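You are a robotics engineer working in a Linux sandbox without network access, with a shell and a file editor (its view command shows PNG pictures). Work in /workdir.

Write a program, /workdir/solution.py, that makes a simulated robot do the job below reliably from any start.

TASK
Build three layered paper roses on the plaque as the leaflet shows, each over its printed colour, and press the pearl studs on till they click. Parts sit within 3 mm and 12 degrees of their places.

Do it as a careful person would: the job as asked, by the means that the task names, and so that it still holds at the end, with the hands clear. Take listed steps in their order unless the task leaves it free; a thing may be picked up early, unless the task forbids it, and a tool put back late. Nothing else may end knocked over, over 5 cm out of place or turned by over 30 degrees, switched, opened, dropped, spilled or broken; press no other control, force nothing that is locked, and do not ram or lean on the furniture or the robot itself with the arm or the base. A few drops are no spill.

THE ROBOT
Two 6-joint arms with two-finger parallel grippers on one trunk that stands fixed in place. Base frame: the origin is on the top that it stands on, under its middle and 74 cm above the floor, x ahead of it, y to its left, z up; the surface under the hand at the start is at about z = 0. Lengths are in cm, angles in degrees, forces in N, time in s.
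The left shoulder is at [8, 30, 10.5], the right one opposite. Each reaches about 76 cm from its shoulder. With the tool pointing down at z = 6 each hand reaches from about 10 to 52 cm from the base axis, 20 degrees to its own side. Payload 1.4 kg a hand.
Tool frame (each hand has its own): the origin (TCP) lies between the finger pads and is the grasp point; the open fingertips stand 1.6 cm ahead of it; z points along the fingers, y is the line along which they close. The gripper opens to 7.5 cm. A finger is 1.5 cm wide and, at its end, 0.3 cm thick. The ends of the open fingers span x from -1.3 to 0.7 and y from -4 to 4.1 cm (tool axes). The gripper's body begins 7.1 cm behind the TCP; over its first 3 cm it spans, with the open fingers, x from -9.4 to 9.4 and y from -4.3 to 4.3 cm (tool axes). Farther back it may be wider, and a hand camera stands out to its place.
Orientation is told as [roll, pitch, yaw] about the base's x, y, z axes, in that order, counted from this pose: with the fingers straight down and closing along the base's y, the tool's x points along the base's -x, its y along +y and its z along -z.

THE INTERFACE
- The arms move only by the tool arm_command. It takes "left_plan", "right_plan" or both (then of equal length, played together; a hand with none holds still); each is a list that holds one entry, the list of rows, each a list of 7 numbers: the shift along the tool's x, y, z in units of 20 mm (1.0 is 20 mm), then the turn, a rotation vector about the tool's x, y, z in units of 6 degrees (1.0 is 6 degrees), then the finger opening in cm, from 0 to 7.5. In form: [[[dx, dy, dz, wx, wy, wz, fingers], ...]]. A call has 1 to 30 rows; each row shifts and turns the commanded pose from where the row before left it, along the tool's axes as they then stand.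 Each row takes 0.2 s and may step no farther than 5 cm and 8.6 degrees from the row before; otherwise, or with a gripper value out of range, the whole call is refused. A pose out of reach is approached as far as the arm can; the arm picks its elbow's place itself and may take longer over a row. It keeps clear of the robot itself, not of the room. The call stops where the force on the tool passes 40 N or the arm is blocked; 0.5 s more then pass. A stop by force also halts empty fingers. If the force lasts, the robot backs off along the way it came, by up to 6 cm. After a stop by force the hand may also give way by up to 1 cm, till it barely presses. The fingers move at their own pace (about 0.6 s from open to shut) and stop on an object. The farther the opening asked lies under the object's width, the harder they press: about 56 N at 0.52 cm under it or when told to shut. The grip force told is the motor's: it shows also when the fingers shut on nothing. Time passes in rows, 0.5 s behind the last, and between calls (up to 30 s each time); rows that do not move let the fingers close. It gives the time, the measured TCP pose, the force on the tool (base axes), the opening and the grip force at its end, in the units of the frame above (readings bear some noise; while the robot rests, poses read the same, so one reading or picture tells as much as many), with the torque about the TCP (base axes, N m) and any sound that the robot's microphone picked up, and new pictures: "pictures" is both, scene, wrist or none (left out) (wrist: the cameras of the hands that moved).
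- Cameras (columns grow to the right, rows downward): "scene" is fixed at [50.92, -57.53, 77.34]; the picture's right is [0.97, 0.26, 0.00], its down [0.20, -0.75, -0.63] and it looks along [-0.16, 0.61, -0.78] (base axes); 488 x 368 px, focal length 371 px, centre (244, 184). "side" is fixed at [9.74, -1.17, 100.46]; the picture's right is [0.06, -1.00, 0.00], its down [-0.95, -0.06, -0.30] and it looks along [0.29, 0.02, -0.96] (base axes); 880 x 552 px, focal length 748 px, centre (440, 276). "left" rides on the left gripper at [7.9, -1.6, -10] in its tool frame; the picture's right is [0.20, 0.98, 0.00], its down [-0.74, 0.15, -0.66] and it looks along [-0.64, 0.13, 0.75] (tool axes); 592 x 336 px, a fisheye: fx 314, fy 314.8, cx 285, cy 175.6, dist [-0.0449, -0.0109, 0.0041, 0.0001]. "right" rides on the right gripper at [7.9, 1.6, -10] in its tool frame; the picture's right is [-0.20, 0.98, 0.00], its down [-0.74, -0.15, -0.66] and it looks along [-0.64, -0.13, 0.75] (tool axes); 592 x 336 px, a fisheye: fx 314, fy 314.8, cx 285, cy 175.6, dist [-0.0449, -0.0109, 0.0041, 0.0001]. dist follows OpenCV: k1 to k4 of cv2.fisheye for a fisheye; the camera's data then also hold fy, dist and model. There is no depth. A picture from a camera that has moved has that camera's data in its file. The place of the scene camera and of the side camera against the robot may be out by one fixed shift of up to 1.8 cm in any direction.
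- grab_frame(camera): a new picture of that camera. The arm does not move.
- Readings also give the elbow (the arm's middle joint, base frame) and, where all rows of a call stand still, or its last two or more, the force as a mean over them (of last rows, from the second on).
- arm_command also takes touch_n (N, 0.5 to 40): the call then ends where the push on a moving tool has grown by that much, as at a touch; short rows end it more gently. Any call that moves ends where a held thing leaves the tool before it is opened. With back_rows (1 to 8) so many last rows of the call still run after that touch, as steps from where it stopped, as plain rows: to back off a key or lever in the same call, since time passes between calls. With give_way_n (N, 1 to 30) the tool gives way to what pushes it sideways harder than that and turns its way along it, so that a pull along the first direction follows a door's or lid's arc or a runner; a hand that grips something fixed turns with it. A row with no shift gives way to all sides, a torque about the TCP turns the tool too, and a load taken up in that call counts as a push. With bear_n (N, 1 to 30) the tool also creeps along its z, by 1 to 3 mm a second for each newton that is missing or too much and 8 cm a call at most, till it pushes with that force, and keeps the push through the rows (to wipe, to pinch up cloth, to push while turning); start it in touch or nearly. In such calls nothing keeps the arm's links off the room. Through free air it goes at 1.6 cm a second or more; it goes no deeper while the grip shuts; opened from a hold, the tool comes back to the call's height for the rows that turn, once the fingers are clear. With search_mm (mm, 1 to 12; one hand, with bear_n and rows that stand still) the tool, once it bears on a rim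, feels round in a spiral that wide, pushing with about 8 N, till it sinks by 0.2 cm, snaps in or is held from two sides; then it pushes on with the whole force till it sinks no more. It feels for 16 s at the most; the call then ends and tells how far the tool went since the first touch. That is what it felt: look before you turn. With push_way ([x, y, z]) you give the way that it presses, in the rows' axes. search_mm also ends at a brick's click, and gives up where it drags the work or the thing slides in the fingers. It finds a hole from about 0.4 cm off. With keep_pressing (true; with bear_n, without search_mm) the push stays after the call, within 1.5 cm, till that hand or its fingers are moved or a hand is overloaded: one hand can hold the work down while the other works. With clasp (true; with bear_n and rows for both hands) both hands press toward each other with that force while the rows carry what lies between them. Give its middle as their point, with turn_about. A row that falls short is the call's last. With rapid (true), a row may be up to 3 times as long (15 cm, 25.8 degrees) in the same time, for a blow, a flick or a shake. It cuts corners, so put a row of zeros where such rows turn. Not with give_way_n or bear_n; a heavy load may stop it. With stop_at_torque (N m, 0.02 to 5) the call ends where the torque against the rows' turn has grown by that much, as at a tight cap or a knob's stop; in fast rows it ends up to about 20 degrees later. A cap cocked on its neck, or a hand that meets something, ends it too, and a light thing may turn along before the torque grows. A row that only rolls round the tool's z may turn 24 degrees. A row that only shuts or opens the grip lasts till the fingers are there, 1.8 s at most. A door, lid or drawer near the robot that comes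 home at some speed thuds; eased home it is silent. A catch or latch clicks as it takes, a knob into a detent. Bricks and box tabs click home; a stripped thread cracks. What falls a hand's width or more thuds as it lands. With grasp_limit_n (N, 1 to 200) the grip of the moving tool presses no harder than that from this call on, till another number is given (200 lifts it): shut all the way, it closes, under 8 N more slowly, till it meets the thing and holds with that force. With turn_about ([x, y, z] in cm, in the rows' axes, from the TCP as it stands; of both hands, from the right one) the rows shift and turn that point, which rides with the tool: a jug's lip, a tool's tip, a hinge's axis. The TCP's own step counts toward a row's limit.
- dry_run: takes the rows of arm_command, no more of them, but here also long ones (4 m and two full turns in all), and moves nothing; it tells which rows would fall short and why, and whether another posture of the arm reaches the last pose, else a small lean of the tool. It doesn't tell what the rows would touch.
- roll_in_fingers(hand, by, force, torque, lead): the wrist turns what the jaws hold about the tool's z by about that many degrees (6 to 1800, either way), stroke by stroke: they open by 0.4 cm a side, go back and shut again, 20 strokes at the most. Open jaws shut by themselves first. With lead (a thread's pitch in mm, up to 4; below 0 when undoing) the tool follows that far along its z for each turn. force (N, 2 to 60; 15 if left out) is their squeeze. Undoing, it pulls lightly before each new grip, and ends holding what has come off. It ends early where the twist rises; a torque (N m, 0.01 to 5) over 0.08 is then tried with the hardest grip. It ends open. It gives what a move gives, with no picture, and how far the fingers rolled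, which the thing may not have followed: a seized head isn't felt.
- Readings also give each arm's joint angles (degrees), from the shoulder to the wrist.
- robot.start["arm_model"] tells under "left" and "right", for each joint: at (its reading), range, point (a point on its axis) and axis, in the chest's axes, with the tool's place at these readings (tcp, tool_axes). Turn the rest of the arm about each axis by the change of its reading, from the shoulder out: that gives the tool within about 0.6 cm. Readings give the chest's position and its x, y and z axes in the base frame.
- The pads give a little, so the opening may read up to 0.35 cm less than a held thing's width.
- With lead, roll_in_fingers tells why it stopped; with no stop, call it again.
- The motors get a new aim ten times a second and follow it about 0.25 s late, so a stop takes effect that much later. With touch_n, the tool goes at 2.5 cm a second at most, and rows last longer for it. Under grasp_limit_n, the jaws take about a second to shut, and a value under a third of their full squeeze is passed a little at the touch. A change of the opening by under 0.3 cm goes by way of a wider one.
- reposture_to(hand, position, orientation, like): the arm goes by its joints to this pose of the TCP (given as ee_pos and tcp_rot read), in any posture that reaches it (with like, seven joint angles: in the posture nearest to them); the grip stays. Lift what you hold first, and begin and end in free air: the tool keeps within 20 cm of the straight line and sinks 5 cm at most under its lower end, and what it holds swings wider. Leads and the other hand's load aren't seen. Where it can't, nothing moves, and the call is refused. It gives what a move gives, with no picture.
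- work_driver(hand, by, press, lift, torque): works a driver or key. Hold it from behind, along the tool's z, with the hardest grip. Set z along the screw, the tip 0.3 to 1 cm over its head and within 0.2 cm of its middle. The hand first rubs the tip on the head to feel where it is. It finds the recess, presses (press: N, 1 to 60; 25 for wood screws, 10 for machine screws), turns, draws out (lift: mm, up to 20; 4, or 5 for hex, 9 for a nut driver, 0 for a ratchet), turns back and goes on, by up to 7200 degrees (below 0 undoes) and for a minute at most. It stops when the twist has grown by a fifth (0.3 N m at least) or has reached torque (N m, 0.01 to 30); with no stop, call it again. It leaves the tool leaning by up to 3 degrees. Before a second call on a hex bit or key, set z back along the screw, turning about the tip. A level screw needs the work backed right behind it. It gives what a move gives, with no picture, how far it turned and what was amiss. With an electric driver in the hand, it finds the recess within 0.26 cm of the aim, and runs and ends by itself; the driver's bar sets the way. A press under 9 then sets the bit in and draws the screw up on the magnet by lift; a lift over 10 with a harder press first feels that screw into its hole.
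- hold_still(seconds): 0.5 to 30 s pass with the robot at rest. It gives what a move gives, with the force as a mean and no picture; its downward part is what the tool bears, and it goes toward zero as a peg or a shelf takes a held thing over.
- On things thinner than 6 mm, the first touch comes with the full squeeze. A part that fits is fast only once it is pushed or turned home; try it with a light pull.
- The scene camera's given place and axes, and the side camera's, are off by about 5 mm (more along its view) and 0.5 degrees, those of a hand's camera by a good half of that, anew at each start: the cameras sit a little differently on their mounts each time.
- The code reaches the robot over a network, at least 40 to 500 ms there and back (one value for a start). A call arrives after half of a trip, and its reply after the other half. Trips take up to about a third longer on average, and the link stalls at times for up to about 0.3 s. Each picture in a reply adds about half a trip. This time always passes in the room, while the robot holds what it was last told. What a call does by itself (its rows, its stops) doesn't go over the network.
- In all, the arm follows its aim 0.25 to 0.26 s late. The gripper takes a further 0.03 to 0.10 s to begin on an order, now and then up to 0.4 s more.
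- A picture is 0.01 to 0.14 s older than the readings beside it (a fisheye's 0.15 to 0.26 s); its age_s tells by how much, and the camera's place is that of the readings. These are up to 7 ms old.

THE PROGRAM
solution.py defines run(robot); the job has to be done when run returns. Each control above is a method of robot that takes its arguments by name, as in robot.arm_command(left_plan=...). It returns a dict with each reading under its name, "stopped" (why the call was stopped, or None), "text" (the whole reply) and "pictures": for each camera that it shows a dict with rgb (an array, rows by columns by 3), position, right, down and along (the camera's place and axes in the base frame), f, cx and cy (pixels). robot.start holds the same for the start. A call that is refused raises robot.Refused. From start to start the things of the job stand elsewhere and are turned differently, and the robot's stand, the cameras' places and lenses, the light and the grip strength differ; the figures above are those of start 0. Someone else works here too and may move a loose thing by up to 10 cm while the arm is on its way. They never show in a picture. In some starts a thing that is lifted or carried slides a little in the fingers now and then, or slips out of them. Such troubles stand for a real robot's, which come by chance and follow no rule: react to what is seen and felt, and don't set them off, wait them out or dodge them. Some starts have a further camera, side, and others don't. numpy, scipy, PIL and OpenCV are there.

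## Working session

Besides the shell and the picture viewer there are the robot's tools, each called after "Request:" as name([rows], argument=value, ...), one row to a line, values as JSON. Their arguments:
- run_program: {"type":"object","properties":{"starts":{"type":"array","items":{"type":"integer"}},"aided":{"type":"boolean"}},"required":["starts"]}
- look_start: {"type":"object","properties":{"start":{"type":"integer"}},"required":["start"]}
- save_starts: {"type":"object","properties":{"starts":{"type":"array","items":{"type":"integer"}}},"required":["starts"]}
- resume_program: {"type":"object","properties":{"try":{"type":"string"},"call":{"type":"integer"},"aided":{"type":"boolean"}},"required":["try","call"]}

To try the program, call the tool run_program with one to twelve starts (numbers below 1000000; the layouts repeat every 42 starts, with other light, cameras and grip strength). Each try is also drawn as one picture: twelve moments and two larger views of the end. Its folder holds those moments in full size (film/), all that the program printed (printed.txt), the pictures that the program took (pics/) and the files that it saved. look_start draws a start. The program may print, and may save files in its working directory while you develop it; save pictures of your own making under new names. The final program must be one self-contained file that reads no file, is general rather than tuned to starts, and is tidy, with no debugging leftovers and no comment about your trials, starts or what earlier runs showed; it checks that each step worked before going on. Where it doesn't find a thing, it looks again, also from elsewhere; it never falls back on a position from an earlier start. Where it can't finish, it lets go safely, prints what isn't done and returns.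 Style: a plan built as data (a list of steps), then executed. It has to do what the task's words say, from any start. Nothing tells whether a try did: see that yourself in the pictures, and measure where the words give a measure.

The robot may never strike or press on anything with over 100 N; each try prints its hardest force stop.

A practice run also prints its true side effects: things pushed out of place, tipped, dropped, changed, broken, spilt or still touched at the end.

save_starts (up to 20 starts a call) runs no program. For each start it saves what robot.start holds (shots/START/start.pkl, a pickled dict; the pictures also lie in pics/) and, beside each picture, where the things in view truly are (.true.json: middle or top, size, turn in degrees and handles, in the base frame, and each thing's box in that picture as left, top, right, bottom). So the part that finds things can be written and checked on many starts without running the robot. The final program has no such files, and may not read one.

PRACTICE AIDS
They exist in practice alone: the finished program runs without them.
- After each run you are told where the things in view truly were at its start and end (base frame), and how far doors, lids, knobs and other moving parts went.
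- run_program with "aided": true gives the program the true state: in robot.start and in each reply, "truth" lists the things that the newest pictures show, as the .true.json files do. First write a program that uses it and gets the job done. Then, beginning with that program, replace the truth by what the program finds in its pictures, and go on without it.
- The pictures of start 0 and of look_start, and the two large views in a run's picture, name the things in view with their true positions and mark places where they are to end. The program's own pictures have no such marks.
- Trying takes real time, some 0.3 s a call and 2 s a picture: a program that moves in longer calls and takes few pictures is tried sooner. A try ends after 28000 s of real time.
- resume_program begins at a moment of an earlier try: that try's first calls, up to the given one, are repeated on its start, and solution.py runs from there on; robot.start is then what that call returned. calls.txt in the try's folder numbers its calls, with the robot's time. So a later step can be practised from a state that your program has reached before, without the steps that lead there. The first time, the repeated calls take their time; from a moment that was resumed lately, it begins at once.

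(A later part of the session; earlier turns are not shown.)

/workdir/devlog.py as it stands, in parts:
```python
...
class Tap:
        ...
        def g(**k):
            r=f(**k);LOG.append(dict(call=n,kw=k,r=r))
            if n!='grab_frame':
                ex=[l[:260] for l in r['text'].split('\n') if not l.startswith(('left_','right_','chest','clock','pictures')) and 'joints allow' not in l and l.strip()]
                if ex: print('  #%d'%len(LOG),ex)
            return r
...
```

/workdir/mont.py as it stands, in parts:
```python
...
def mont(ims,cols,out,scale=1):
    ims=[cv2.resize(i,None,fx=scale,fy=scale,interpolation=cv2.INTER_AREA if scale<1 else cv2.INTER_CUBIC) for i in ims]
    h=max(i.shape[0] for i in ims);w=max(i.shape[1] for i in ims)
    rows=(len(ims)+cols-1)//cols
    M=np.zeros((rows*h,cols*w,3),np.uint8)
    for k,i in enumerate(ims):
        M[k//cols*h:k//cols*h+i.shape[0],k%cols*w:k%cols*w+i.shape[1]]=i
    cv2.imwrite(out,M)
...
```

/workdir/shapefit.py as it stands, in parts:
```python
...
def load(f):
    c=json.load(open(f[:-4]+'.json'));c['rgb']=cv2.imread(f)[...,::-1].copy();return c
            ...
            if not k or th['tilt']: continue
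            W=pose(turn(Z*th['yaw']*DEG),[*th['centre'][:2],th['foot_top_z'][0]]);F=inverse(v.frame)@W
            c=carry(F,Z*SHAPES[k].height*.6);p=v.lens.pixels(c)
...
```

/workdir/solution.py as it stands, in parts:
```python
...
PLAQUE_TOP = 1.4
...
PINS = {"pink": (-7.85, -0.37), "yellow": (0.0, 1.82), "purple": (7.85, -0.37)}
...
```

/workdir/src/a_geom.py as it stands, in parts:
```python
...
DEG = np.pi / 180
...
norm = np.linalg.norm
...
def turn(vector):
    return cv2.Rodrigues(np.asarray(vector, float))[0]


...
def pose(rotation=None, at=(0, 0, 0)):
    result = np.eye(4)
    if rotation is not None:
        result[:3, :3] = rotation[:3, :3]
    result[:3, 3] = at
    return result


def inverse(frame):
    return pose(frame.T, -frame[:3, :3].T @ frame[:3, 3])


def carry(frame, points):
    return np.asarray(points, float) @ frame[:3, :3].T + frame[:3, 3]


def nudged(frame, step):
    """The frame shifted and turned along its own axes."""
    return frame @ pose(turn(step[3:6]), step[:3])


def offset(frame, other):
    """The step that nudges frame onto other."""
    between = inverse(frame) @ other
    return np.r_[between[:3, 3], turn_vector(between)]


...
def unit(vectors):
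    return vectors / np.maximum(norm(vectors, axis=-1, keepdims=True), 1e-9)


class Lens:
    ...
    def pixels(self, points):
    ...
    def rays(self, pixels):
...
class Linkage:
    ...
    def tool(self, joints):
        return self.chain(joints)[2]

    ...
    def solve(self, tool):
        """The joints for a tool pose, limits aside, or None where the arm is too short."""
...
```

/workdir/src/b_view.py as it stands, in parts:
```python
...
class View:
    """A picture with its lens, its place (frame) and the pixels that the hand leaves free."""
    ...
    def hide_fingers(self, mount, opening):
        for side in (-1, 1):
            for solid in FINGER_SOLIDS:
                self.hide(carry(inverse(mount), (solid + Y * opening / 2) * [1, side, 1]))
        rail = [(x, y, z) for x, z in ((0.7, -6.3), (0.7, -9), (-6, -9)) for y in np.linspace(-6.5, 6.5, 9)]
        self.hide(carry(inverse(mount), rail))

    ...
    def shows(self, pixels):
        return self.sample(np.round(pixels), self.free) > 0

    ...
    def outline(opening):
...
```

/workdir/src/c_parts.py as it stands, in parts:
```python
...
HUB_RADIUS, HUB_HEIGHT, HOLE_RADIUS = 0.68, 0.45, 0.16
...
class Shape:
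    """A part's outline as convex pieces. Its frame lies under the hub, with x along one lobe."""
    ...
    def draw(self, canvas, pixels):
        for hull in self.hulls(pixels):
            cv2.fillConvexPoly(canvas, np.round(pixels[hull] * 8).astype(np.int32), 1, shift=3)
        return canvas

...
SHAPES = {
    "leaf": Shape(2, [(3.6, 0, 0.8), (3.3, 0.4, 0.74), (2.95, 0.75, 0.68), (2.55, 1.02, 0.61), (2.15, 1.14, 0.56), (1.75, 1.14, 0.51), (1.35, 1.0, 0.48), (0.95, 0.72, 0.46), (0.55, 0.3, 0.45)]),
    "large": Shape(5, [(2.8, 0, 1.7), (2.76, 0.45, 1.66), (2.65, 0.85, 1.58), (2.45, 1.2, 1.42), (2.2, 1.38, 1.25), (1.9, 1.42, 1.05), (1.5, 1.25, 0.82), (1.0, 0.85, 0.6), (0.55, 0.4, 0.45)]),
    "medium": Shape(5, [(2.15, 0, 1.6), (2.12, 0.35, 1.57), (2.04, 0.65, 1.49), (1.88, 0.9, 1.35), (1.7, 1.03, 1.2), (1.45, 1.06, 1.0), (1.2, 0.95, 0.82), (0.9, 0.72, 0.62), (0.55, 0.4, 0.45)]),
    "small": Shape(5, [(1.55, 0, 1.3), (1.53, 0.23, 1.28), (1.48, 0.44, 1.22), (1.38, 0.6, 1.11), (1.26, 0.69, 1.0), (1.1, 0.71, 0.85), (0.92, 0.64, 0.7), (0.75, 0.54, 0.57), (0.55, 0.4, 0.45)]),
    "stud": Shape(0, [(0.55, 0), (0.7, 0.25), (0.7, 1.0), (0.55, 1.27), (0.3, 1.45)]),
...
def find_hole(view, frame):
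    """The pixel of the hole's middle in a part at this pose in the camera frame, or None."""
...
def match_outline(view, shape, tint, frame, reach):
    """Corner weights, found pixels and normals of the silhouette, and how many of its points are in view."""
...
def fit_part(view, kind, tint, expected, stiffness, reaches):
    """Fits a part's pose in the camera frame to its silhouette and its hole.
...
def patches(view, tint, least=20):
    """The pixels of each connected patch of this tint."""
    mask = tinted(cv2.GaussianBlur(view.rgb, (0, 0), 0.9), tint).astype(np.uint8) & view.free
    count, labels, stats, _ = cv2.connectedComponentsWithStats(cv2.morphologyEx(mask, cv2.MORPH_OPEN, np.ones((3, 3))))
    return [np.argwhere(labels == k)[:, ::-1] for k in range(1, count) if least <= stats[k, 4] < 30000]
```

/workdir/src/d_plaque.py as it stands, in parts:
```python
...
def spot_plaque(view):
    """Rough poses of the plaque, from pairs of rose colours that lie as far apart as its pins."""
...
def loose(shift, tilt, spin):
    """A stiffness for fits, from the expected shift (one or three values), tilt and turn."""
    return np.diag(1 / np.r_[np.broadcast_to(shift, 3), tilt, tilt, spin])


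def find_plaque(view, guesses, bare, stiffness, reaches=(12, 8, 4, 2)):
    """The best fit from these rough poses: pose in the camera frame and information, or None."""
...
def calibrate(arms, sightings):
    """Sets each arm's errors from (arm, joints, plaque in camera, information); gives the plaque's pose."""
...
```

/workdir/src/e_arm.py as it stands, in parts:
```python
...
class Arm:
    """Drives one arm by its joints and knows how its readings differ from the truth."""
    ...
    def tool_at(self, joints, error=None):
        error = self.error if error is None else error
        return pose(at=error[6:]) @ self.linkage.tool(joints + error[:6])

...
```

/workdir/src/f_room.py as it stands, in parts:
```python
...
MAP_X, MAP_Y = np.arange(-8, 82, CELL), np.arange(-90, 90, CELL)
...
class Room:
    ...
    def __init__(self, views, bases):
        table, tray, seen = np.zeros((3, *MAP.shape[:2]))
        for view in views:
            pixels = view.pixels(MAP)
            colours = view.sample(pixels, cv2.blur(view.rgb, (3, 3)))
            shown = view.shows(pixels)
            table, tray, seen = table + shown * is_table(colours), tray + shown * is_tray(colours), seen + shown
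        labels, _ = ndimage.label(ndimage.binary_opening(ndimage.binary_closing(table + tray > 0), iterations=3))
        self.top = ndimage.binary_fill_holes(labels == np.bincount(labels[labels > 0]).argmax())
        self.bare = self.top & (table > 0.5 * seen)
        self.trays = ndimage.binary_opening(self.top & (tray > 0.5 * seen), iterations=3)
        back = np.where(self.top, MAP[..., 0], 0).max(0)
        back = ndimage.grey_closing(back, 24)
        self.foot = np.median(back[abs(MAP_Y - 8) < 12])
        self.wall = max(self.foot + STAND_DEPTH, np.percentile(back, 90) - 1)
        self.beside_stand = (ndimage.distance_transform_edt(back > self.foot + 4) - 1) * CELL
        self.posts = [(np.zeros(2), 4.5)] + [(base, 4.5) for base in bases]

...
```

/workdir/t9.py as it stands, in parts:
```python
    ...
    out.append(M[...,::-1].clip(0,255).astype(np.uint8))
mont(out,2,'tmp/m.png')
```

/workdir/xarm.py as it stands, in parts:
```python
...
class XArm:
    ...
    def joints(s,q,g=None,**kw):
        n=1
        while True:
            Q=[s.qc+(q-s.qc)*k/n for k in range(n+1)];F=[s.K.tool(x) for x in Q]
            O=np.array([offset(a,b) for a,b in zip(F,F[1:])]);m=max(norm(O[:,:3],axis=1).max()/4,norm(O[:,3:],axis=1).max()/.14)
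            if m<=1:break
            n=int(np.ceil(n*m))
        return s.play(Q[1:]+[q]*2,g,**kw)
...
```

Request:
run_program(starts=[1,4,19,21,30,32], aided=true)

```text
start 1: the program ran to its end; ended at 185 s after 83 calls; force stops 0; side effects: none; picture: runs/013_start1/film.png
truly, at the start (base frame, cm): rose plaque middle [19.5, -0.4, 2.0], turned -42.0 degrees; paper leaf pair middle [15.4, 31.1, 0.4], turned 124.0 degrees; large pink petal layer middle [32.8, 29.6, 1.2], turned -90.0 degrees; medium pink petal layer middle [20.8, -17.6, 1.2], turned -171.0 degrees; small pink petal layer middle [12.0, -19.1, 0.6], turned -49.0 degrees; paper leaf pair middle [34.2, 38.9, 0.4], turned -171.0 degrees; large yellow petal layer middle [53.5, 31.4, 0.8], turned 179.0 degrees; medium yellow petal layer middle [31.2, -23.8, 1.2], turned 94.0 degrees; small yellow petal layer middle [39.6, -28.3, 1.0], turned 105.0 degrees; paper leaf pair middle [40.7, 27.8, 0.8], turned -135.0 degrees; large purple petal layer middle [12.3, 21.3, 0.8], turned 109.0 degrees; medium purple petal layer middle [37.2, -4.1, 0.8], turned 105.0 degrees; small purple petal layer middle [41.6, -39.9, 0.6], turned -117.0 degrees; pearl stud middle [28.1, -42.5, 0.7], turned -114.0 degrees; pearl stud middle [42.9, -5.7, 0.7], turned -130.0 degrees; pearl stud middle [40.4, 1.1, 0.7], turned 50.0 degrees
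truly, at the end (base frame, cm): rose plaque middle [19.5, -0.4, 2.0], turned -42.0 degrees; paper leaf pair middle [15.4, 31.1, 0.4], turned 124.0 degrees; large pink petal layer middle [32.8, 29.6, 1.2], turned -90.0 degrees; medium pink petal layer middle [20.8, -17.6, 1.2], turned -171.0 degrees; small pink petal layer middle [12.0, -19.1, 0.6], turned -49.0 degrees; paper leaf pair middle [34.2, 38.9, 0.4], turned -171.0 degrees; large yellow petal layer middle [53.5, 31.4, 0.8], turned 179.0 degrees; medium yellow petal layer middle [31.2, -23.8, 1.2], turned 94.0 degrees; small yellow petal layer middle [39.6, -28.3, 1.0], turned 105.0 degrees; paper leaf pair middle [40.7, 27.8, 0.8], turned -135.0 degrees; large purple petal layer middle [12.3, 21.3, 0.8], turned 109.0 degrees; medium purple petal layer middle [37.2, -4.1, 0.8], turned 105.0 degrees; small purple petal layer middle [41.6, -39.9, 0.6], turned -117.0 degrees; pearl stud middle [28.1, -42.5, 0.7], turned -114.0 degrees; pearl stud middle [42.9, -5.7, 0.7], turned -130.0 degrees; letter b block middle [23.8, 56.2, 1.6], turned -90.0 degrees
True True True True True True 5 plaque [19.52 -0.15] -41.0 foot 49.5 69.0
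  #43 ["left hand out of reach, approached as far as the arm can: row 9 (row 9: the arm would meet the robot's body; short by 0.7 cm and 1.0 degrees)"]
the left arm stopped: out of reach
cpu 7 pics 18

start 4: the program ran to its end; ended at 181 s after 79 calls; force stops 0; side effects: none; picture: runs/013_start4/film.png
truly, at the start (base frame, cm): rose plaque middle [34.8, -24.4, 2.0], turned -87.0 degrees; paper leaf pair middle [27.6, 7.5, 0.8], turned -142.0 degrees; large pink petal layer middle [37.4, -4.4, 1.2], turned -106.0 degrees; medium pink petal layer middle [12.8, -46.2, 0.8], turned 168.0 degrees; small pink petal layer middle [17.9, -36.5, 0.6], turned 107.0 degrees; paper leaf pair middle [15.2, -23.0, 0.4], turned 152.0 degrees; large yellow petal layer middle [12.4, -10.7, 0.8], turned 94.0 degrees; medium yellow petal layer middle [47.6, -24.6, 0.8], turned 15.0 degrees; small yellow petal layer middle [26.0, -67.2, 0.6], turned -100.0 degrees; paper leaf pair middle [48.7, -12.9, 0.4], turned 13.0 degrees; large purple petal layer middle [49.7, 12.6, 0.9], turned 24.0 degrees; medium purple petal layer middle [26.3, -57.2, 1.2], turned -76.0 degrees; small purple petal layer middle [33.1, -55.5, 1.0], turned -161.0 degrees; pearl stud middle [27.7, -62.6, 0.7], turned 84.0 degrees; pearl stud middle [24.2, -16.3, 0.7], turned -132.0 degrees; pearl stud middle [51.5, -19.3, 0.7], turned -82.0 degrees
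truly, at the end (base frame, cm): rose plaque middle [34.8, -24.4, 2.0], turned -87.0 degrees; paper leaf pair middle [27.6, 7.5, 0.8], turned -142.0 degrees; large pink petal layer middle [37.4, -4.4, 1.2], turned -106.0 degrees; medium pink petal layer middle [12.8, -46.2, 0.8], turned 168.0 degrees; small pink petal layer middle [17.9, -36.5, 0.6], turned 107.0 degrees; paper leaf pair middle [15.2, -23.0, 0.4], turned 152.0 degrees; large yellow petal layer middle [12.4, -10.7, 0.8], turned 94.0 degrees; medium yellow petal layer middle [47.6, -24.6, 0.8], turned 15.0 degrees; small yellow petal layer middle [26.0, -67.2, 0.6], turned -100.0 degrees; paper leaf pair middle [48.7, -12.9, 0.4], turned 13.0 degrees; large purple petal layer middle [49.7, 12.6, 0.9], turned 24.0 degrees; medium purple petal layer middle [29.3, -47.6, 1.2], turned -77.0 degrees; small purple petal layer middle [33.1, -55.5, 1.0], turned -161.0 degrees; pearl stud middle [27.7, -62.6, 0.7], turned 84.0 degrees; pearl stud middle [24.2, -16.3, 0.7], turned -132.0 degrees; pearl stud middle [51.5, -19.3, 0.7], turned -82.0 degrees
True True True True True 5 plaque [ 35.84 -23.99] -87.0 foot 75.0 91.0
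  #54 ["right hand out of reach, approached as far as the arm can: row 18 (row 18: the arm would meet the robot's body; short by 2.5 cm and 0.0 degrees)"]
the right arm stopped: out of reach
  #56 ["right hand out of reach, approached as far as the arm can: row 1 (row 1: the arm would meet the robot's body; short by 0.9 cm and 5.0 degrees)"]
the right arm stopped: out of reach
cpu 7 pics 15

start 19: the program ran to its end; ended at 172 s after 76 calls; force stops 0; side effects: none; picture: runs/013_start19/film.png
truly, at the start (base frame, cm): rose plaque middle [35.5, 24.7, 2.0], turned -90.0 degrees; paper leaf pair middle [32.3, 52.9, 0.8], turned -36.0 degrees; large pink petal layer middle [37.8, 44.5, 1.2], turned -36.0 degrees; medium pink petal layer middle [37.7, -11.0, 0.9], turned 17.0 degrees; small pink petal layer middle [18.9, 18.8, 0.6], turned 161.0 degrees; paper leaf pair middle [7.7, 46.1, 0.4], turned 75.0 degrees; large yellow petal layer middle [61.7, 57.2, 0.8], turned 121.0 degrees; medium yellow petal layer middle [48.6, 17.0, 0.8], turned 15.0 degrees; small yellow petal layer middle [47.7, 33.4, 0.6], turned -154.0 degrees; paper leaf pair middle [45.3, 26.0, 0.4], turned -88.0 degrees; large purple petal layer middle [20.6, 33.5, 0.8], turned 146.0 degrees; medium purple petal layer middle [58.2, -4.1, 0.8], turned 113.0 degrees; small purple petal layer middle [33.9, -17.9, 0.6], turned -171.0 degrees; pearl stud middle [51.8, 26.2, 0.7], turned -91.0 degrees; pearl stud middle [18.8, 9.2, 0.7], turned -18.0 degrees; pearl stud middle [13.0, -0.2, 0.7], turned -104.0 degrees
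truly, at the end (base frame, cm): rose plaque middle [35.5, 24.7, 2.0], turned -90.0 degrees; paper leaf pair middle [32.3, 52.9, 0.8], turned -36.0 degrees; large pink petal layer middle [37.8, 44.5, 1.2], turned -36.0 degrees; medium pink petal layer middle [37.7, -11.0, 0.9], turned 17.0 degrees; small pink petal layer middle [18.9, 18.8, 0.6], turned 161.0 degrees; paper leaf pair middle [7.7, 46.1, 0.4], turned 75.0 degrees; large yellow petal layer middle [61.7, 57.2, 0.8], turned 121.0 degrees; medium yellow petal layer middle [48.6, 17.0, 0.8], turned 15.0 degrees; small yellow petal layer middle [47.7, 33.4, 0.6], turned -154.0 degrees; paper leaf pair middle [45.3, 26.0, 0.4], turned -88.0 degrees; large purple petal layer middle [20.6, 33.5, 0.8], turned 146.0 degrees; medium purple petal layer middle [58.2, -4.1, 0.8], turned 113.0 degrees; small purple petal layer middle [33.9, -17.9, 0.6], turned -171.0 degrees; pearl stud middle [51.8, 26.2, 0.7], turned -91.0 degrees; pearl stud middle [18.8, 9.2, 0.7], turned -18.0 degrees; pearl stud middle [13.0, -0.2, 0.7], turned -104.0 degrees
True True True True True True 4 plaque [ 35.65  24.23] -90.8 foot 54.5 75.0
cpu 7 pics 16

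start 21: the program ran to its end; ended at 189 s after 86 calls; force stops 0; side effects: none; picture: runs/013_start21/film.png
truly, at the start (base frame, cm): rose plaque middle [19.7, 5.3, 2.0], turned 93.0 degrees; paper leaf pair middle [47.6, 43.4, 0.4], turned -175.0 degrees; large pink petal layer middle [17.5, 24.6, 0.8], turned 61.0 degrees; medium pink petal layer middle [49.0, -5.1, 0.8], turned -177.0 degrees; small pink petal layer middle [38.4, -15.1, 1.0], turned 77.0 degrees; paper leaf pair middle [38.7, 34.0, 0.8], turned -110.0 degrees; large yellow petal layer middle [43.7, 12.9, 0.8], turned 59.0 degrees; medium yellow petal layer middle [33.9, -3.2, 0.8], turned 106.0 degrees; small yellow petal layer middle [41.5, -26.5, 1.0], turned 36.0 degrees; paper leaf pair middle [49.2, 3.4, 0.4], turned 145.0 degrees; large purple petal layer middle [32.9, 7.2, 0.8], turned -94.0 degrees; medium purple petal layer middle [12.9, -21.9, 0.8], turned -144.0 degrees; small purple petal layer middle [20.6, -11.9, 0.6], turned 172.0 degrees; pearl stud middle [29.5, -33.7, 0.7], turned 84.0 degrees; pearl stud middle [35.9, -33.0, 0.7], turned -132.0 degrees; pearl stud middle [35.7, 15.5, 0.7], turned 86.0 degrees
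truly, at the end (base frame, cm): rose plaque middle [19.7, 5.3, 2.0], turned 93.0 degrees; paper leaf pair middle [47.6, 43.4, 0.4], turned -175.0 degrees; large pink petal layer middle [17.5, 24.6, 0.8], turned 61.0 degrees; medium pink petal layer middle [49.0, -5.1, 0.8], turned -177.0 degrees; small pink petal layer middle [38.4, -15.1, 1.0], turned 77.0 degrees; paper leaf pair middle [38.7, 34.0, 0.8], turned -110.0 degrees; large yellow petal layer middle [43.7, 12.9, 0.8], turned 59.0 degrees; medium yellow petal layer middle [33.9, -3.2, 0.8], turned 106.0 degrees; small yellow petal layer middle [41.5, -26.5, 1.0], turned 36.0 degrees; paper leaf pair middle [49.2, 3.4, 0.4], turned 145.0 degrees; large purple petal layer middle [32.9, 7.2, 0.8], turned -94.0 degrees; medium purple petal layer middle [12.9, -21.9, 0.8], turned -144.0 degrees; small purple petal layer middle [20.6, -11.9, 0.6], turned 172.0 degrees; pearl stud middle [29.5, -33.7, 0.7], turned 84.0 degrees; pearl stud middle [35.9, -33.0, 0.7], turned -132.0 degrees; pearl stud middle [35.7, 15.5, 0.7], turned 86.0 degrees
True True True True True True 5 plaque [ 20.25   5.03] 93.8 foot 56.0 74.0
cpu 7 pics 20

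start 30: the program ran to its end; ended at 185 s after 80 calls; force stops 0; side effects: none; picture: runs/013_start30/film.png
truly, at the start (base frame, cm): rose plaque middle [35.2, 3.5, 2.0], turned -180.0 degrees; paper leaf pair middle [48.1, 15.7, 0.4], turned 127.0 degrees; large pink petal layer middle [22.5, 27.0, 1.3], turned -51.0 degrees; medium pink petal layer middle [16.3, -2.1, 0.8], turned -9.0 degrees; small pink petal layer middle [40.5, -37.3, 0.6], turned -72.0 degrees; paper leaf pair middle [40.8, 27.3, 0.8], turned 164.0 degrees; large yellow petal layer middle [57.1, 34.4, 0.8], turned 11.0 degrees; medium yellow petal layer middle [36.8, -26.6, 1.2], turned -11.0 degrees; small yellow petal layer middle [25.3, -9.0, 0.7], turned 9.0 degrees; paper leaf pair middle [30.7, 15.9, 0.4], turned -141.0 degrees; large purple petal layer middle [24.7, 40.7, 1.3], turned 38.0 degrees; medium purple petal layer middle [14.2, -15.2, 0.8], turned -154.0 degrees; small purple petal layer middle [33.9, -6.5, 0.6], turned -13.0 degrees; pearl stud middle [53.5, -26.7, 0.8], turned 36.0 degrees; pearl stud middle [29.8, -23.0, 1.1], turned 8.0 degrees; pearl stud middle [64.4, -23.8, 0.7], turned 26.0 degrees
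truly, at the end (base frame, cm): rose plaque middle [35.2, 3.5, 2.0], turned -180.0 degrees; paper leaf pair middle [48.1, 15.7, 0.4], turned 127.0 degrees; large pink petal layer middle [22.5, 27.0, 1.3], turned -51.0 degrees; medium pink petal layer middle [16.3, -2.1, 0.8], turned -9.0 degrees; small pink petal layer middle [40.5, -37.3, 0.6], turned -72.0 degrees; paper leaf pair middle [40.8, 27.3, 0.8], turned 164.0 degrees; large yellow petal layer middle [57.1, 34.4, 0.8], turned 11.0 degrees; small yellow petal layer middle [25.3, -9.0, 0.7], turned 9.0 degrees; paper leaf pair middle [30.7, 15.9, 0.4], turned -141.0 degrees; large purple petal layer middle [24.7, 40.7, 1.3], turned 38.0 degrees; medium purple petal layer middle [14.2, -15.2, 0.8], turned -154.0 degrees; small purple petal layer middle [33.9, -6.5, 0.6], turned -13.0 degrees; pearl stud middle [53.5, -26.7, 0.8], turned 36.0 degrees; pearl stud middle [29.8, -23.0, 1.1], turned 8.0 degrees; pearl stud middle [64.4, -23.8, 0.7], turned 26.0 degrees; letter s block middle [28.8, 52.8, 1.6], turned -80.0 degrees
True True True True True True 5 plaque [ 34.38   2.90] 179.6 foot 54.0 73.5
cpu 7 pics 18

start 32: the program ran to its end; ended at 184 s after 80 calls; force stops 0; side effects: none; picture: runs/013_start32/film.png
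truly, at the start (base frame, cm): rose plaque middle [39.3, -28.8, 2.0], turned 4.0 degrees; paper leaf pair middle [43.6, -3.3, 0.8], turned 13.0 degrees; large pink petal layer middle [31.0, 4.5, 1.2], turned 37.0 degrees; medium pink petal layer middle [10.9, -52.7, 0.8], turned -112.0 degrees; small pink petal layer middle [14.2, -63.2, 0.6], turned -55.0 degrees; paper leaf pair middle [18.4, 1.6, 0.4], turned -114.0 degrees; large yellow petal layer middle [15.8, -8.5, 0.8], turned -59.0 degrees; medium yellow petal layer middle [50.6, -61.1, 0.9], turned 100.0 degrees; small yellow petal layer middle [21.2, -41.2, 0.6], turned -103.0 degrees; paper leaf pair middle [48.5, -16.0, 0.4], turned -6.0 degrees; large purple petal layer middle [57.8, 10.7, 0.8], turned -27.0 degrees; medium purple petal layer middle [55.5, -54.1, 0.8], turned -84.0 degrees; small purple petal layer middle [19.7, -23.0, 0.6], turned -142.0 degrees; pearl stud middle [40.9, -65.6, 0.7], turned 95.0 degrees; pearl stud middle [31.4, -66.6, 0.7], turned -83.0 degrees; pearl stud middle [48.8, -55.2, 1.1], turned 112.0 degrees
truly, at the end (base frame, cm): rose plaque middle [39.3, -28.8, 2.0], turned 4.0 degrees; paper leaf pair middle [43.6, -3.3, 0.8], turned 13.0 degrees; large pink petal layer middle [31.0, 4.5, 1.2], turned 37.0 degrees; medium pink petal layer middle [10.9, -52.7, 0.8], turned -112.0 degrees; small pink petal layer middle [14.2, -63.2, 0.6], turned -55.0 degrees; paper leaf pair middle [18.4, 1.6, 0.4], turned -114.0 degrees; large yellow petal layer middle [15.8, -8.5, 0.8], turned -59.0 degrees; medium yellow petal layer middle [50.6, -61.1, 0.9], turned 100.0 degrees; small yellow petal layer middle [21.2, -41.2, 0.6], turned -103.0 degrees; paper leaf pair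 middle [48.5, -16.0, 0.4], turned -6.0 degrees; large purple petal layer middle [57.8, 10.7, 0.8], turned -27.0 degrees; medium purple petal layer middle [55.5, -54.1, 0.8], turned -84.0 degrees; small purple petal layer middle [19.7, -23.0, 0.6], turned -142.0 degrees; pearl stud middle [40.9, -65.6, 0.7], turned 95.0 degrees; pearl stud middle [31.4, -66.6, 0.7], turned -83.0 degrees; pearl stud middle [48.8, -55.2, 1.1], turned 112.0 degrees
True True False True True True 4 plaque [ 39.43 -29.62] 3.2 foot 75.0 91.0
cpu 7 pics 17
```

```bash
cd /workdir; ls -dt runs/* | head -7; du -sh runs; df -h . | tail -1
```

```text
runs/013_start1
runs/013_start32
runs/013_start21
runs/013_start30
runs/013_start4
runs/013_start19
runs/012_start0
435M	runs
/dev/vda        252G  2.2G   80G   3% /
```

```bash
cd /workdir && python3 - <<'E'
import re
s=open('src/f_room.py').read()
s=s.replace("self.foot = np.median(back[abs(MAP_Y - 8) < 12])","self.foot = np.percentile(back[back > 30], 15)")
open('src/f_room.py','w').write(s)
E
cat >> dev.py <<'E'
class Rb: pass
def replay(d):
    """views of a run, with the final mount, balance and calibration"""
    LOG,s=pickle.load(open(d+'/log.pkl','rb'));rb=Rb();rb.start=s;A={n:Arm(rb,n) for n in ('left','right')};V=[]
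    for l in LOG:
        if 'frame' in l: a=A[l['arm']];a.mount,a.balance,a.error=l['mount'],l['balance'],l['error']
    for i,l in enumerate(LOG):
        if 'joints' in l:
            a=A[l['arm']];v=View(l['r']['pictures'][a.name]);v.rgb*=a.balance;v.hide_fingers(a.mount,l['width']);v.joints=l['joints'];v.frame=a.tool_at(v.joints)@a.mount;v.log=l;v.arm=a;v.n=i+1;v.truth=l['r'].get('truth',[]);V.append(v)
    return A,V,LOG
def kt(name):
    k=[k for k in SHAPES if k in name]
    if not k or 'block' in name: return None,None
    k=k[0];return k,{'leaf':'green','stud':'pearl'}.get(k) or name.split()[1]
def tile(v,k,t,F,size=220,zoom=.6):
    px=v.lens.pixels(carry(F,SHAPES[k].corners));c=(px.min(0)+px.max(0))/2;s=int(np.ptp(px,axis=0).max()*zoom)+4;c=np.round(c)
    im=cv2.resize(cv2.getRectSubPix(np.clip(255*(v.rgb/255)**.7,0,255).astype(np.uint8)[...,::-1].copy(),(2*s+1,2*s+1),tuple(c)),(size,size),interpolation=cv2.INTER_CUBIC)
    w,n=SHAPES[k].outline(px);_,e,_,_=match_outline(v,SHAPES[k],t,F,2)
    h=find_hole(v,F) if k!='stud' else None
    for P,col in ((w@px,(255,0,0)),(e,(0,0,255)),(v.lens.pixels(carry(F,[Z*HUB_HEIGHT])),(255,255,0)),([] if h is None else [h],(0,0,255))):
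        for p in P: cv2.circle(im,tuple(int(x) for x in ((p-c+s+.5)*size/(2*s+1)-.5)*16),10,col,-1,cv2.LINE_AA,4)
    return im
E
cat > ba1.py <<'E'
from dev import *
out=[]
for d in sorted(glob.glob('runs/013*')):
    A,V,LOG=replay(d);pl=[t for v in V for t in v.truth if 'plaque' in t['name']][0];PT=pose(turn(Z*pl['yaw']*DEG),[*pl['centre'][:2],PLAQUE_TOP])
    S=[]
    for v in V:
        v.pl=find_plaque(v,[PT]+spot_plaque(v),PINS,loose(2,.03,.05))
        if v.pl: S.append((v.arm,v.joints,*v.pl))
    P=calibrate(list(A.values()),S);Wd=P@inverse(PT);n=0
    for v in V:
        v.parts=[];cache={}
        for th in v.truth:
            k,t=kt(th['name'])
            if not k or th['tilt'] or th['foot_top_z'][0] not in (0,.4): continue
            W=pose(turn(Z*th['yaw']*DEG),[*th['centre'][:2],th['foot_top_z'][0]]);F=inverse(v.frame)@Wd@W
            c=carry(F,Z*SHAPES[k].height*.6);p=v.lens.pixels(c);px=v.lens.pixels(carry(F,SHAPES[k].corners))
            if norm(c)>50 or v.shows(px[None]).mean()<.85: continue
            if t not in cache: cache[t]=patches(v,t)
            Ar=SHAPES[k].draw(np.zeros((800,1000),np.uint8),px+200).sum()
            C=[q.mean(0) for q in cache[t] if .5<len(q)/Ar<1.5 and norm(q.mean(0)-p)*norm(c)/314<2.5]
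            if not C: continue
            F[:3,3]+=v.lens.rays(min(C,key=lambda q:norm(q-p)))*norm(c)-c
            G,I,q=fit_part(v,k,t,F,loose(.5,.01,.05 if k!='stud' else .001),(6,3,2))
            if q>.4: v.parts.append((k,t,G,W,(d,th['name'],tuple(th['centre']))));n+=1
        v.d=d;v.PT=PT;v.lk=v.arm.linkage.__dict__;v.mount=v.arm.mount;v.name=v.arm.name;v.err=v.arm.error;del v.arm,v.log
        o=dict(v.__dict__);o['lens']=v.lens.__dict__;o['rgb']=v.rgb.astype(np.float16);out.append(o)
    print(d,n,len(S))
pickle.dump(out,open('tmp/ba.pkl','wb'))
E
time python3 ba1.py
cat > ba2.py <<'E'
from dev import *
import dev,scipy.linalg
def mk(cls,d): o=cls.__new__(cls);o.__dict__=dict(d);return o
V=[mk(View,o) for o in pickle.load(open('tmp/ba.pkl','rb'))]
for v in V: v.lens=mk(Lens,v.lens);v.lk=mk(Linkage,v.lk);v.rgb=v.rgb.astype(np.float32)
x={};sig={}
def var(k,s,x0=None):
    if k not in x: sig[k]=np.array(s,float);x[k]=np.zeros(len(s))
    return k
E0={k:s.edge.copy() for k,s in SHAPES.items()}
def edge(k,p,h):
    e=E0[k].copy()
    if k=='stud': return e+np.c_[p[:5],np.r_[0,p[5:9]]]
    t=np.gradient(np.r_[e[1:2]*[1,-1,1],e],axis=0)[1:];n=unit(np.c_[t[:,1],-t[:,0],0*t[:,0]]);e+=n*p[:9,None];e[0,1]=0
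    u=(e[:,0]-.55)/(E0[k][0,0]-.55);e[:,2]=np.interp(e[:,0],E0[k][::-1,0],E0[k][::-1,2])+(1-u)*(h[0]+p[9])+p[10]*u+p[11]*4*u*(1-u)+p[12]*(e[:,1]/e[:,1].max())**2+p[13]*8*u*(1-u)*(u-.5)
    return e
def shape(k,p,h):
    dev.HUB_HEIGHT=.45+h[0];dev.HUB_RADIUS=.68+h[1];return Shape(SHAPES[k].lobes,edge(k,p,h))
for k in SHAPES: var(k,[.08]*9 if k=='stud' else [.1]*9+[.03]+[.1]*4)
var('hub',[.1,.1]);var('bias',[.5]);var('plq',[.2,.01]);var('tray',[.03]);var('tz',[.3]*3)
def cam(v,e,n,tz): return nudged(pose(at=e[6:9])@v.lk.tool(v.joints+e[:6]+np.r_[0,e[12:15]*(v.joints[1:4]-[.5,1.3,1.3]),0,0])@pose(turn(e[9:12]),tz),n)@v.mount
for it in range(7):
    B=[]
    for k in SHAPES: SHAPES[k]=shape(k,x[k],x['hub'])
    cache={}
    def corners(k,p,h):
        key=(k,p.tobytes(),h.tobytes())
        if key not in cache: cache[key]=shape(k,p,h).corners
        return cache[key]
    for i,v in enumerate(V):
        base=[var((v.d,v.name),[2*DEG]*6+[1]*3+[.3*DEG]*3+[.005]*3),var(i,[.06]*3+[.15*DEG]*3),'tz']
        if v.pl:
            L=np.linalg.cholesky(v.pl[1]).T*2
            def f(e,n,tz,p,q,v=v,L=L):
                s=v.pl[0].copy();s[:3,3]*=1+q[1];return L@offset(s,inverse(cam(v,e,n,tz))@nudged(v.PT,[p[0],p[1],q[0],0,0,p[2]]))
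            B.append((f,base+[var((v.d,'pl'),[.03,.03,.3*DEG]),'plq'],'pl'))
        for j,(k,t,G,W,key) in enumerate(v.parts):
            var(key,[.04,.04,.3*DEG])
            if it>1:
                G=inverse(cam(v,*[x[b] for b in base]))@nudged(W,[*x[key][:2],0,0,0,x[key][2]]);v.parts[j]=(k,t,G,W,key)
            dev.HUB_HEIGHT=.45+x['hub'][0]
            w,ed,nn,_=match_outline(v,SHAPES[k],t,G,3 if it<4 else 2);h=find_hole(v,G) if k!='stud' and norm(G[:3,3])<24 else None
            def f(e,n,tz,p,s,hub,b,tr,v=v,w=w,ed=ed,nn=nn,h=h,k=k,W=W):
                G=inverse(cam(v,e,n,tz))@nudged(W,[p[0],p[1],tr[0]*(W[2,3]>0),0,0,p[2]])
                r=((v.lens.pixels(carry(G,w@corners(k,s,hub)))-ed)*nn).sum(1)+b[0]
                return np.r_[r/.6,[] if h is None else (v.lens.pixels(carry(G,Z*(.45+hub[0])))-h)/.25]
            B.append((f,base+[key,k,'hub','bias','tray'],k))
    idx={};N=0
    for k in x: idx[k]=np.arange(N,N+len(x[k]));N+=len(x[k])
    s=np.concatenate(list(sig.values()));H=np.diag(1/s**2);g=np.concatenate(list(x.values()))/s**2;R={}
    for f,ks,tag in B:
        a=[x[k] for k in ks];r=f(*a);J=[]
        for m in range(len(a)):
            for c in range(len(a[m])):
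                b=list(a);b[m]=a[m].copy();b[m][c]+=1e-5;J.append((f(*b)-r)/1e-5)
        J=np.array(J).T;w=1/(1+r**2/(1e4 if it==0 else 9 if it<3 or tag=='pl' else 1));ii=np.concatenate([idx[k] for k in ks])
        H[np.ix_(ii,ii)]+=J.T@(J*w[:,None]);g[ii]+=J.T@(w*r);R.setdefault(tag,[]).extend(r)
    dx=np.linalg.solve(H,-g)
    for k in x: x[k]=x[k]+dx[idx[k]]
    print(it,{k:round(float(np.median(np.abs(r))),2) for k,r in R.items()},flush=True)
C=np.sqrt(np.diag(np.linalg.inv(H)))
for k in ('hub','bias','plq','tray','tz'): print(k,x[k],C[idx[k]])
print('view noise',np.std([x[i] for i in range(len(V))],axis=0)/np.repeat([1,DEG],3))
for k in SHAPES: SHAPES[k]=shape(k,x[k],x['hub']);print(k,[tuple(float('%.2f'%a) for a in r) for r in SHAPES[k].edge])
T=[]
for k in SHAPES: T+=[tile(v,k,t,G,180) for d,v,t,G in sorted([(norm(G[:3,3]),v,t,G) for v in V for kk,t,G,_,_ in v.parts if kk==k],key=lambda a:a[0])[:10]]
mont(T,10,'tmp/m.png')
E
time python3 ba2.py
```

```text
runs/013_start1 64 18
runs/013_start19 71 18
runs/013_start21 94 21
runs/013_start30 61 18
runs/013_start32 53 13
runs/013_start4 64 15
0 {'large': 8.08, 'leaf': 7.96, 'pl': 30.35, 'medium': 11.78, 'stud': 9.78, 'small': 11.45}
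1 {'large': 0.49, 'leaf': 0.6, 'pl': 1.73, 'medium': 0.54, 'stud': 0.73, 'small': 0.57}
2 {'large': 0.29, 'leaf': 0.37, 'pl': 0.84, 'medium': 0.3, 'stud': 0.52, 'small': 0.36}
3 {'large': 0.28, 'leaf': 0.36, 'pl': 0.63, 'medium': 0.3, 'stud': 0.49, 'small': 0.36}
4 {'large': 0.27, 'leaf': 0.34, 'pl': 0.58, 'medium': 0.29, 'stud': 0.39, 'small': 0.36}
5 {'large': 0.27, 'leaf': 0.33, 'pl': 0.57, 'medium': 0.29, 'stud': 0.38, 'small': 0.36}
6 {'large': 0.28, 'leaf': 0.33, 'pl': 0.56, 'medium': 0.28, 'stud': 0.37, 'small': 0.35}
hub [0.002 0.076] [0.031 0.002]
bias [-0.072] [0.011]
plq [ 0.21  -0.009] [0.031 0.   ]
tray [-0.007] [0.005]
tz [ 0.018  0.005 -0.359] [0.008 0.01  0.022]
view noise [0.06  0.056 0.084 0.196 0.2   0.199]
leaf [(3.63, 0.0, 0.73), (3.3, 0.4, 0.67), (2.94, 0.74, 0.62), (2.55, 1.02, 0.57), (2.16, 1.19, 0.53), (1.73, 1.24, 0.48), (1.29, 1.12, 0.46), (0.86, 0.82, 0.44), (0.48, 0.36, 0.45)]
large [(2.83, 0.0, 1.63), (2.79, 0.46, 1.62), (2.72, 0.88, 1.54), (2.55, 1.29, 1.37), (2.25, 1.5, 1.14), (1.89, 1.5, 0.92), (1.46, 1.32, 0.74), (1.0, 0.85, 0.59), (0.55, 0.4, 0.44)]
medium [(2.17, 0.0, 1.53), (2.14, 0.35, 1.51), (2.09, 0.67, 1.44), (1.98, 0.99, 1.28), (1.75, 1.15, 1.05), (1.43, 1.2, 0.79), (1.21, 0.93, 0.67), (0.83, 0.8, 0.48), (0.38, 0.58, 0.39)]
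small [(1.56, 0.0, 1.24), (1.55, 0.23, 1.23), (1.52, 0.45, 1.17), (1.45, 0.66, 1.05), (1.3, 0.8, 0.87), (1.08, 0.83, 0.66), (0.92, 0.64, 0.58), (0.68, 0.64, 0.44), (0.4, 0.61, 0.4)]
stud [(0.23, 0.0), (0.7, 0.25), (0.7, 1.03), (0.57, 1.25), (0.32, 1.47)]
real	0m47.067s
user	0m45.492s
sys	0m2.618s

real	0m58.235s
user	0m57.648s
sys	0m0.558s
```

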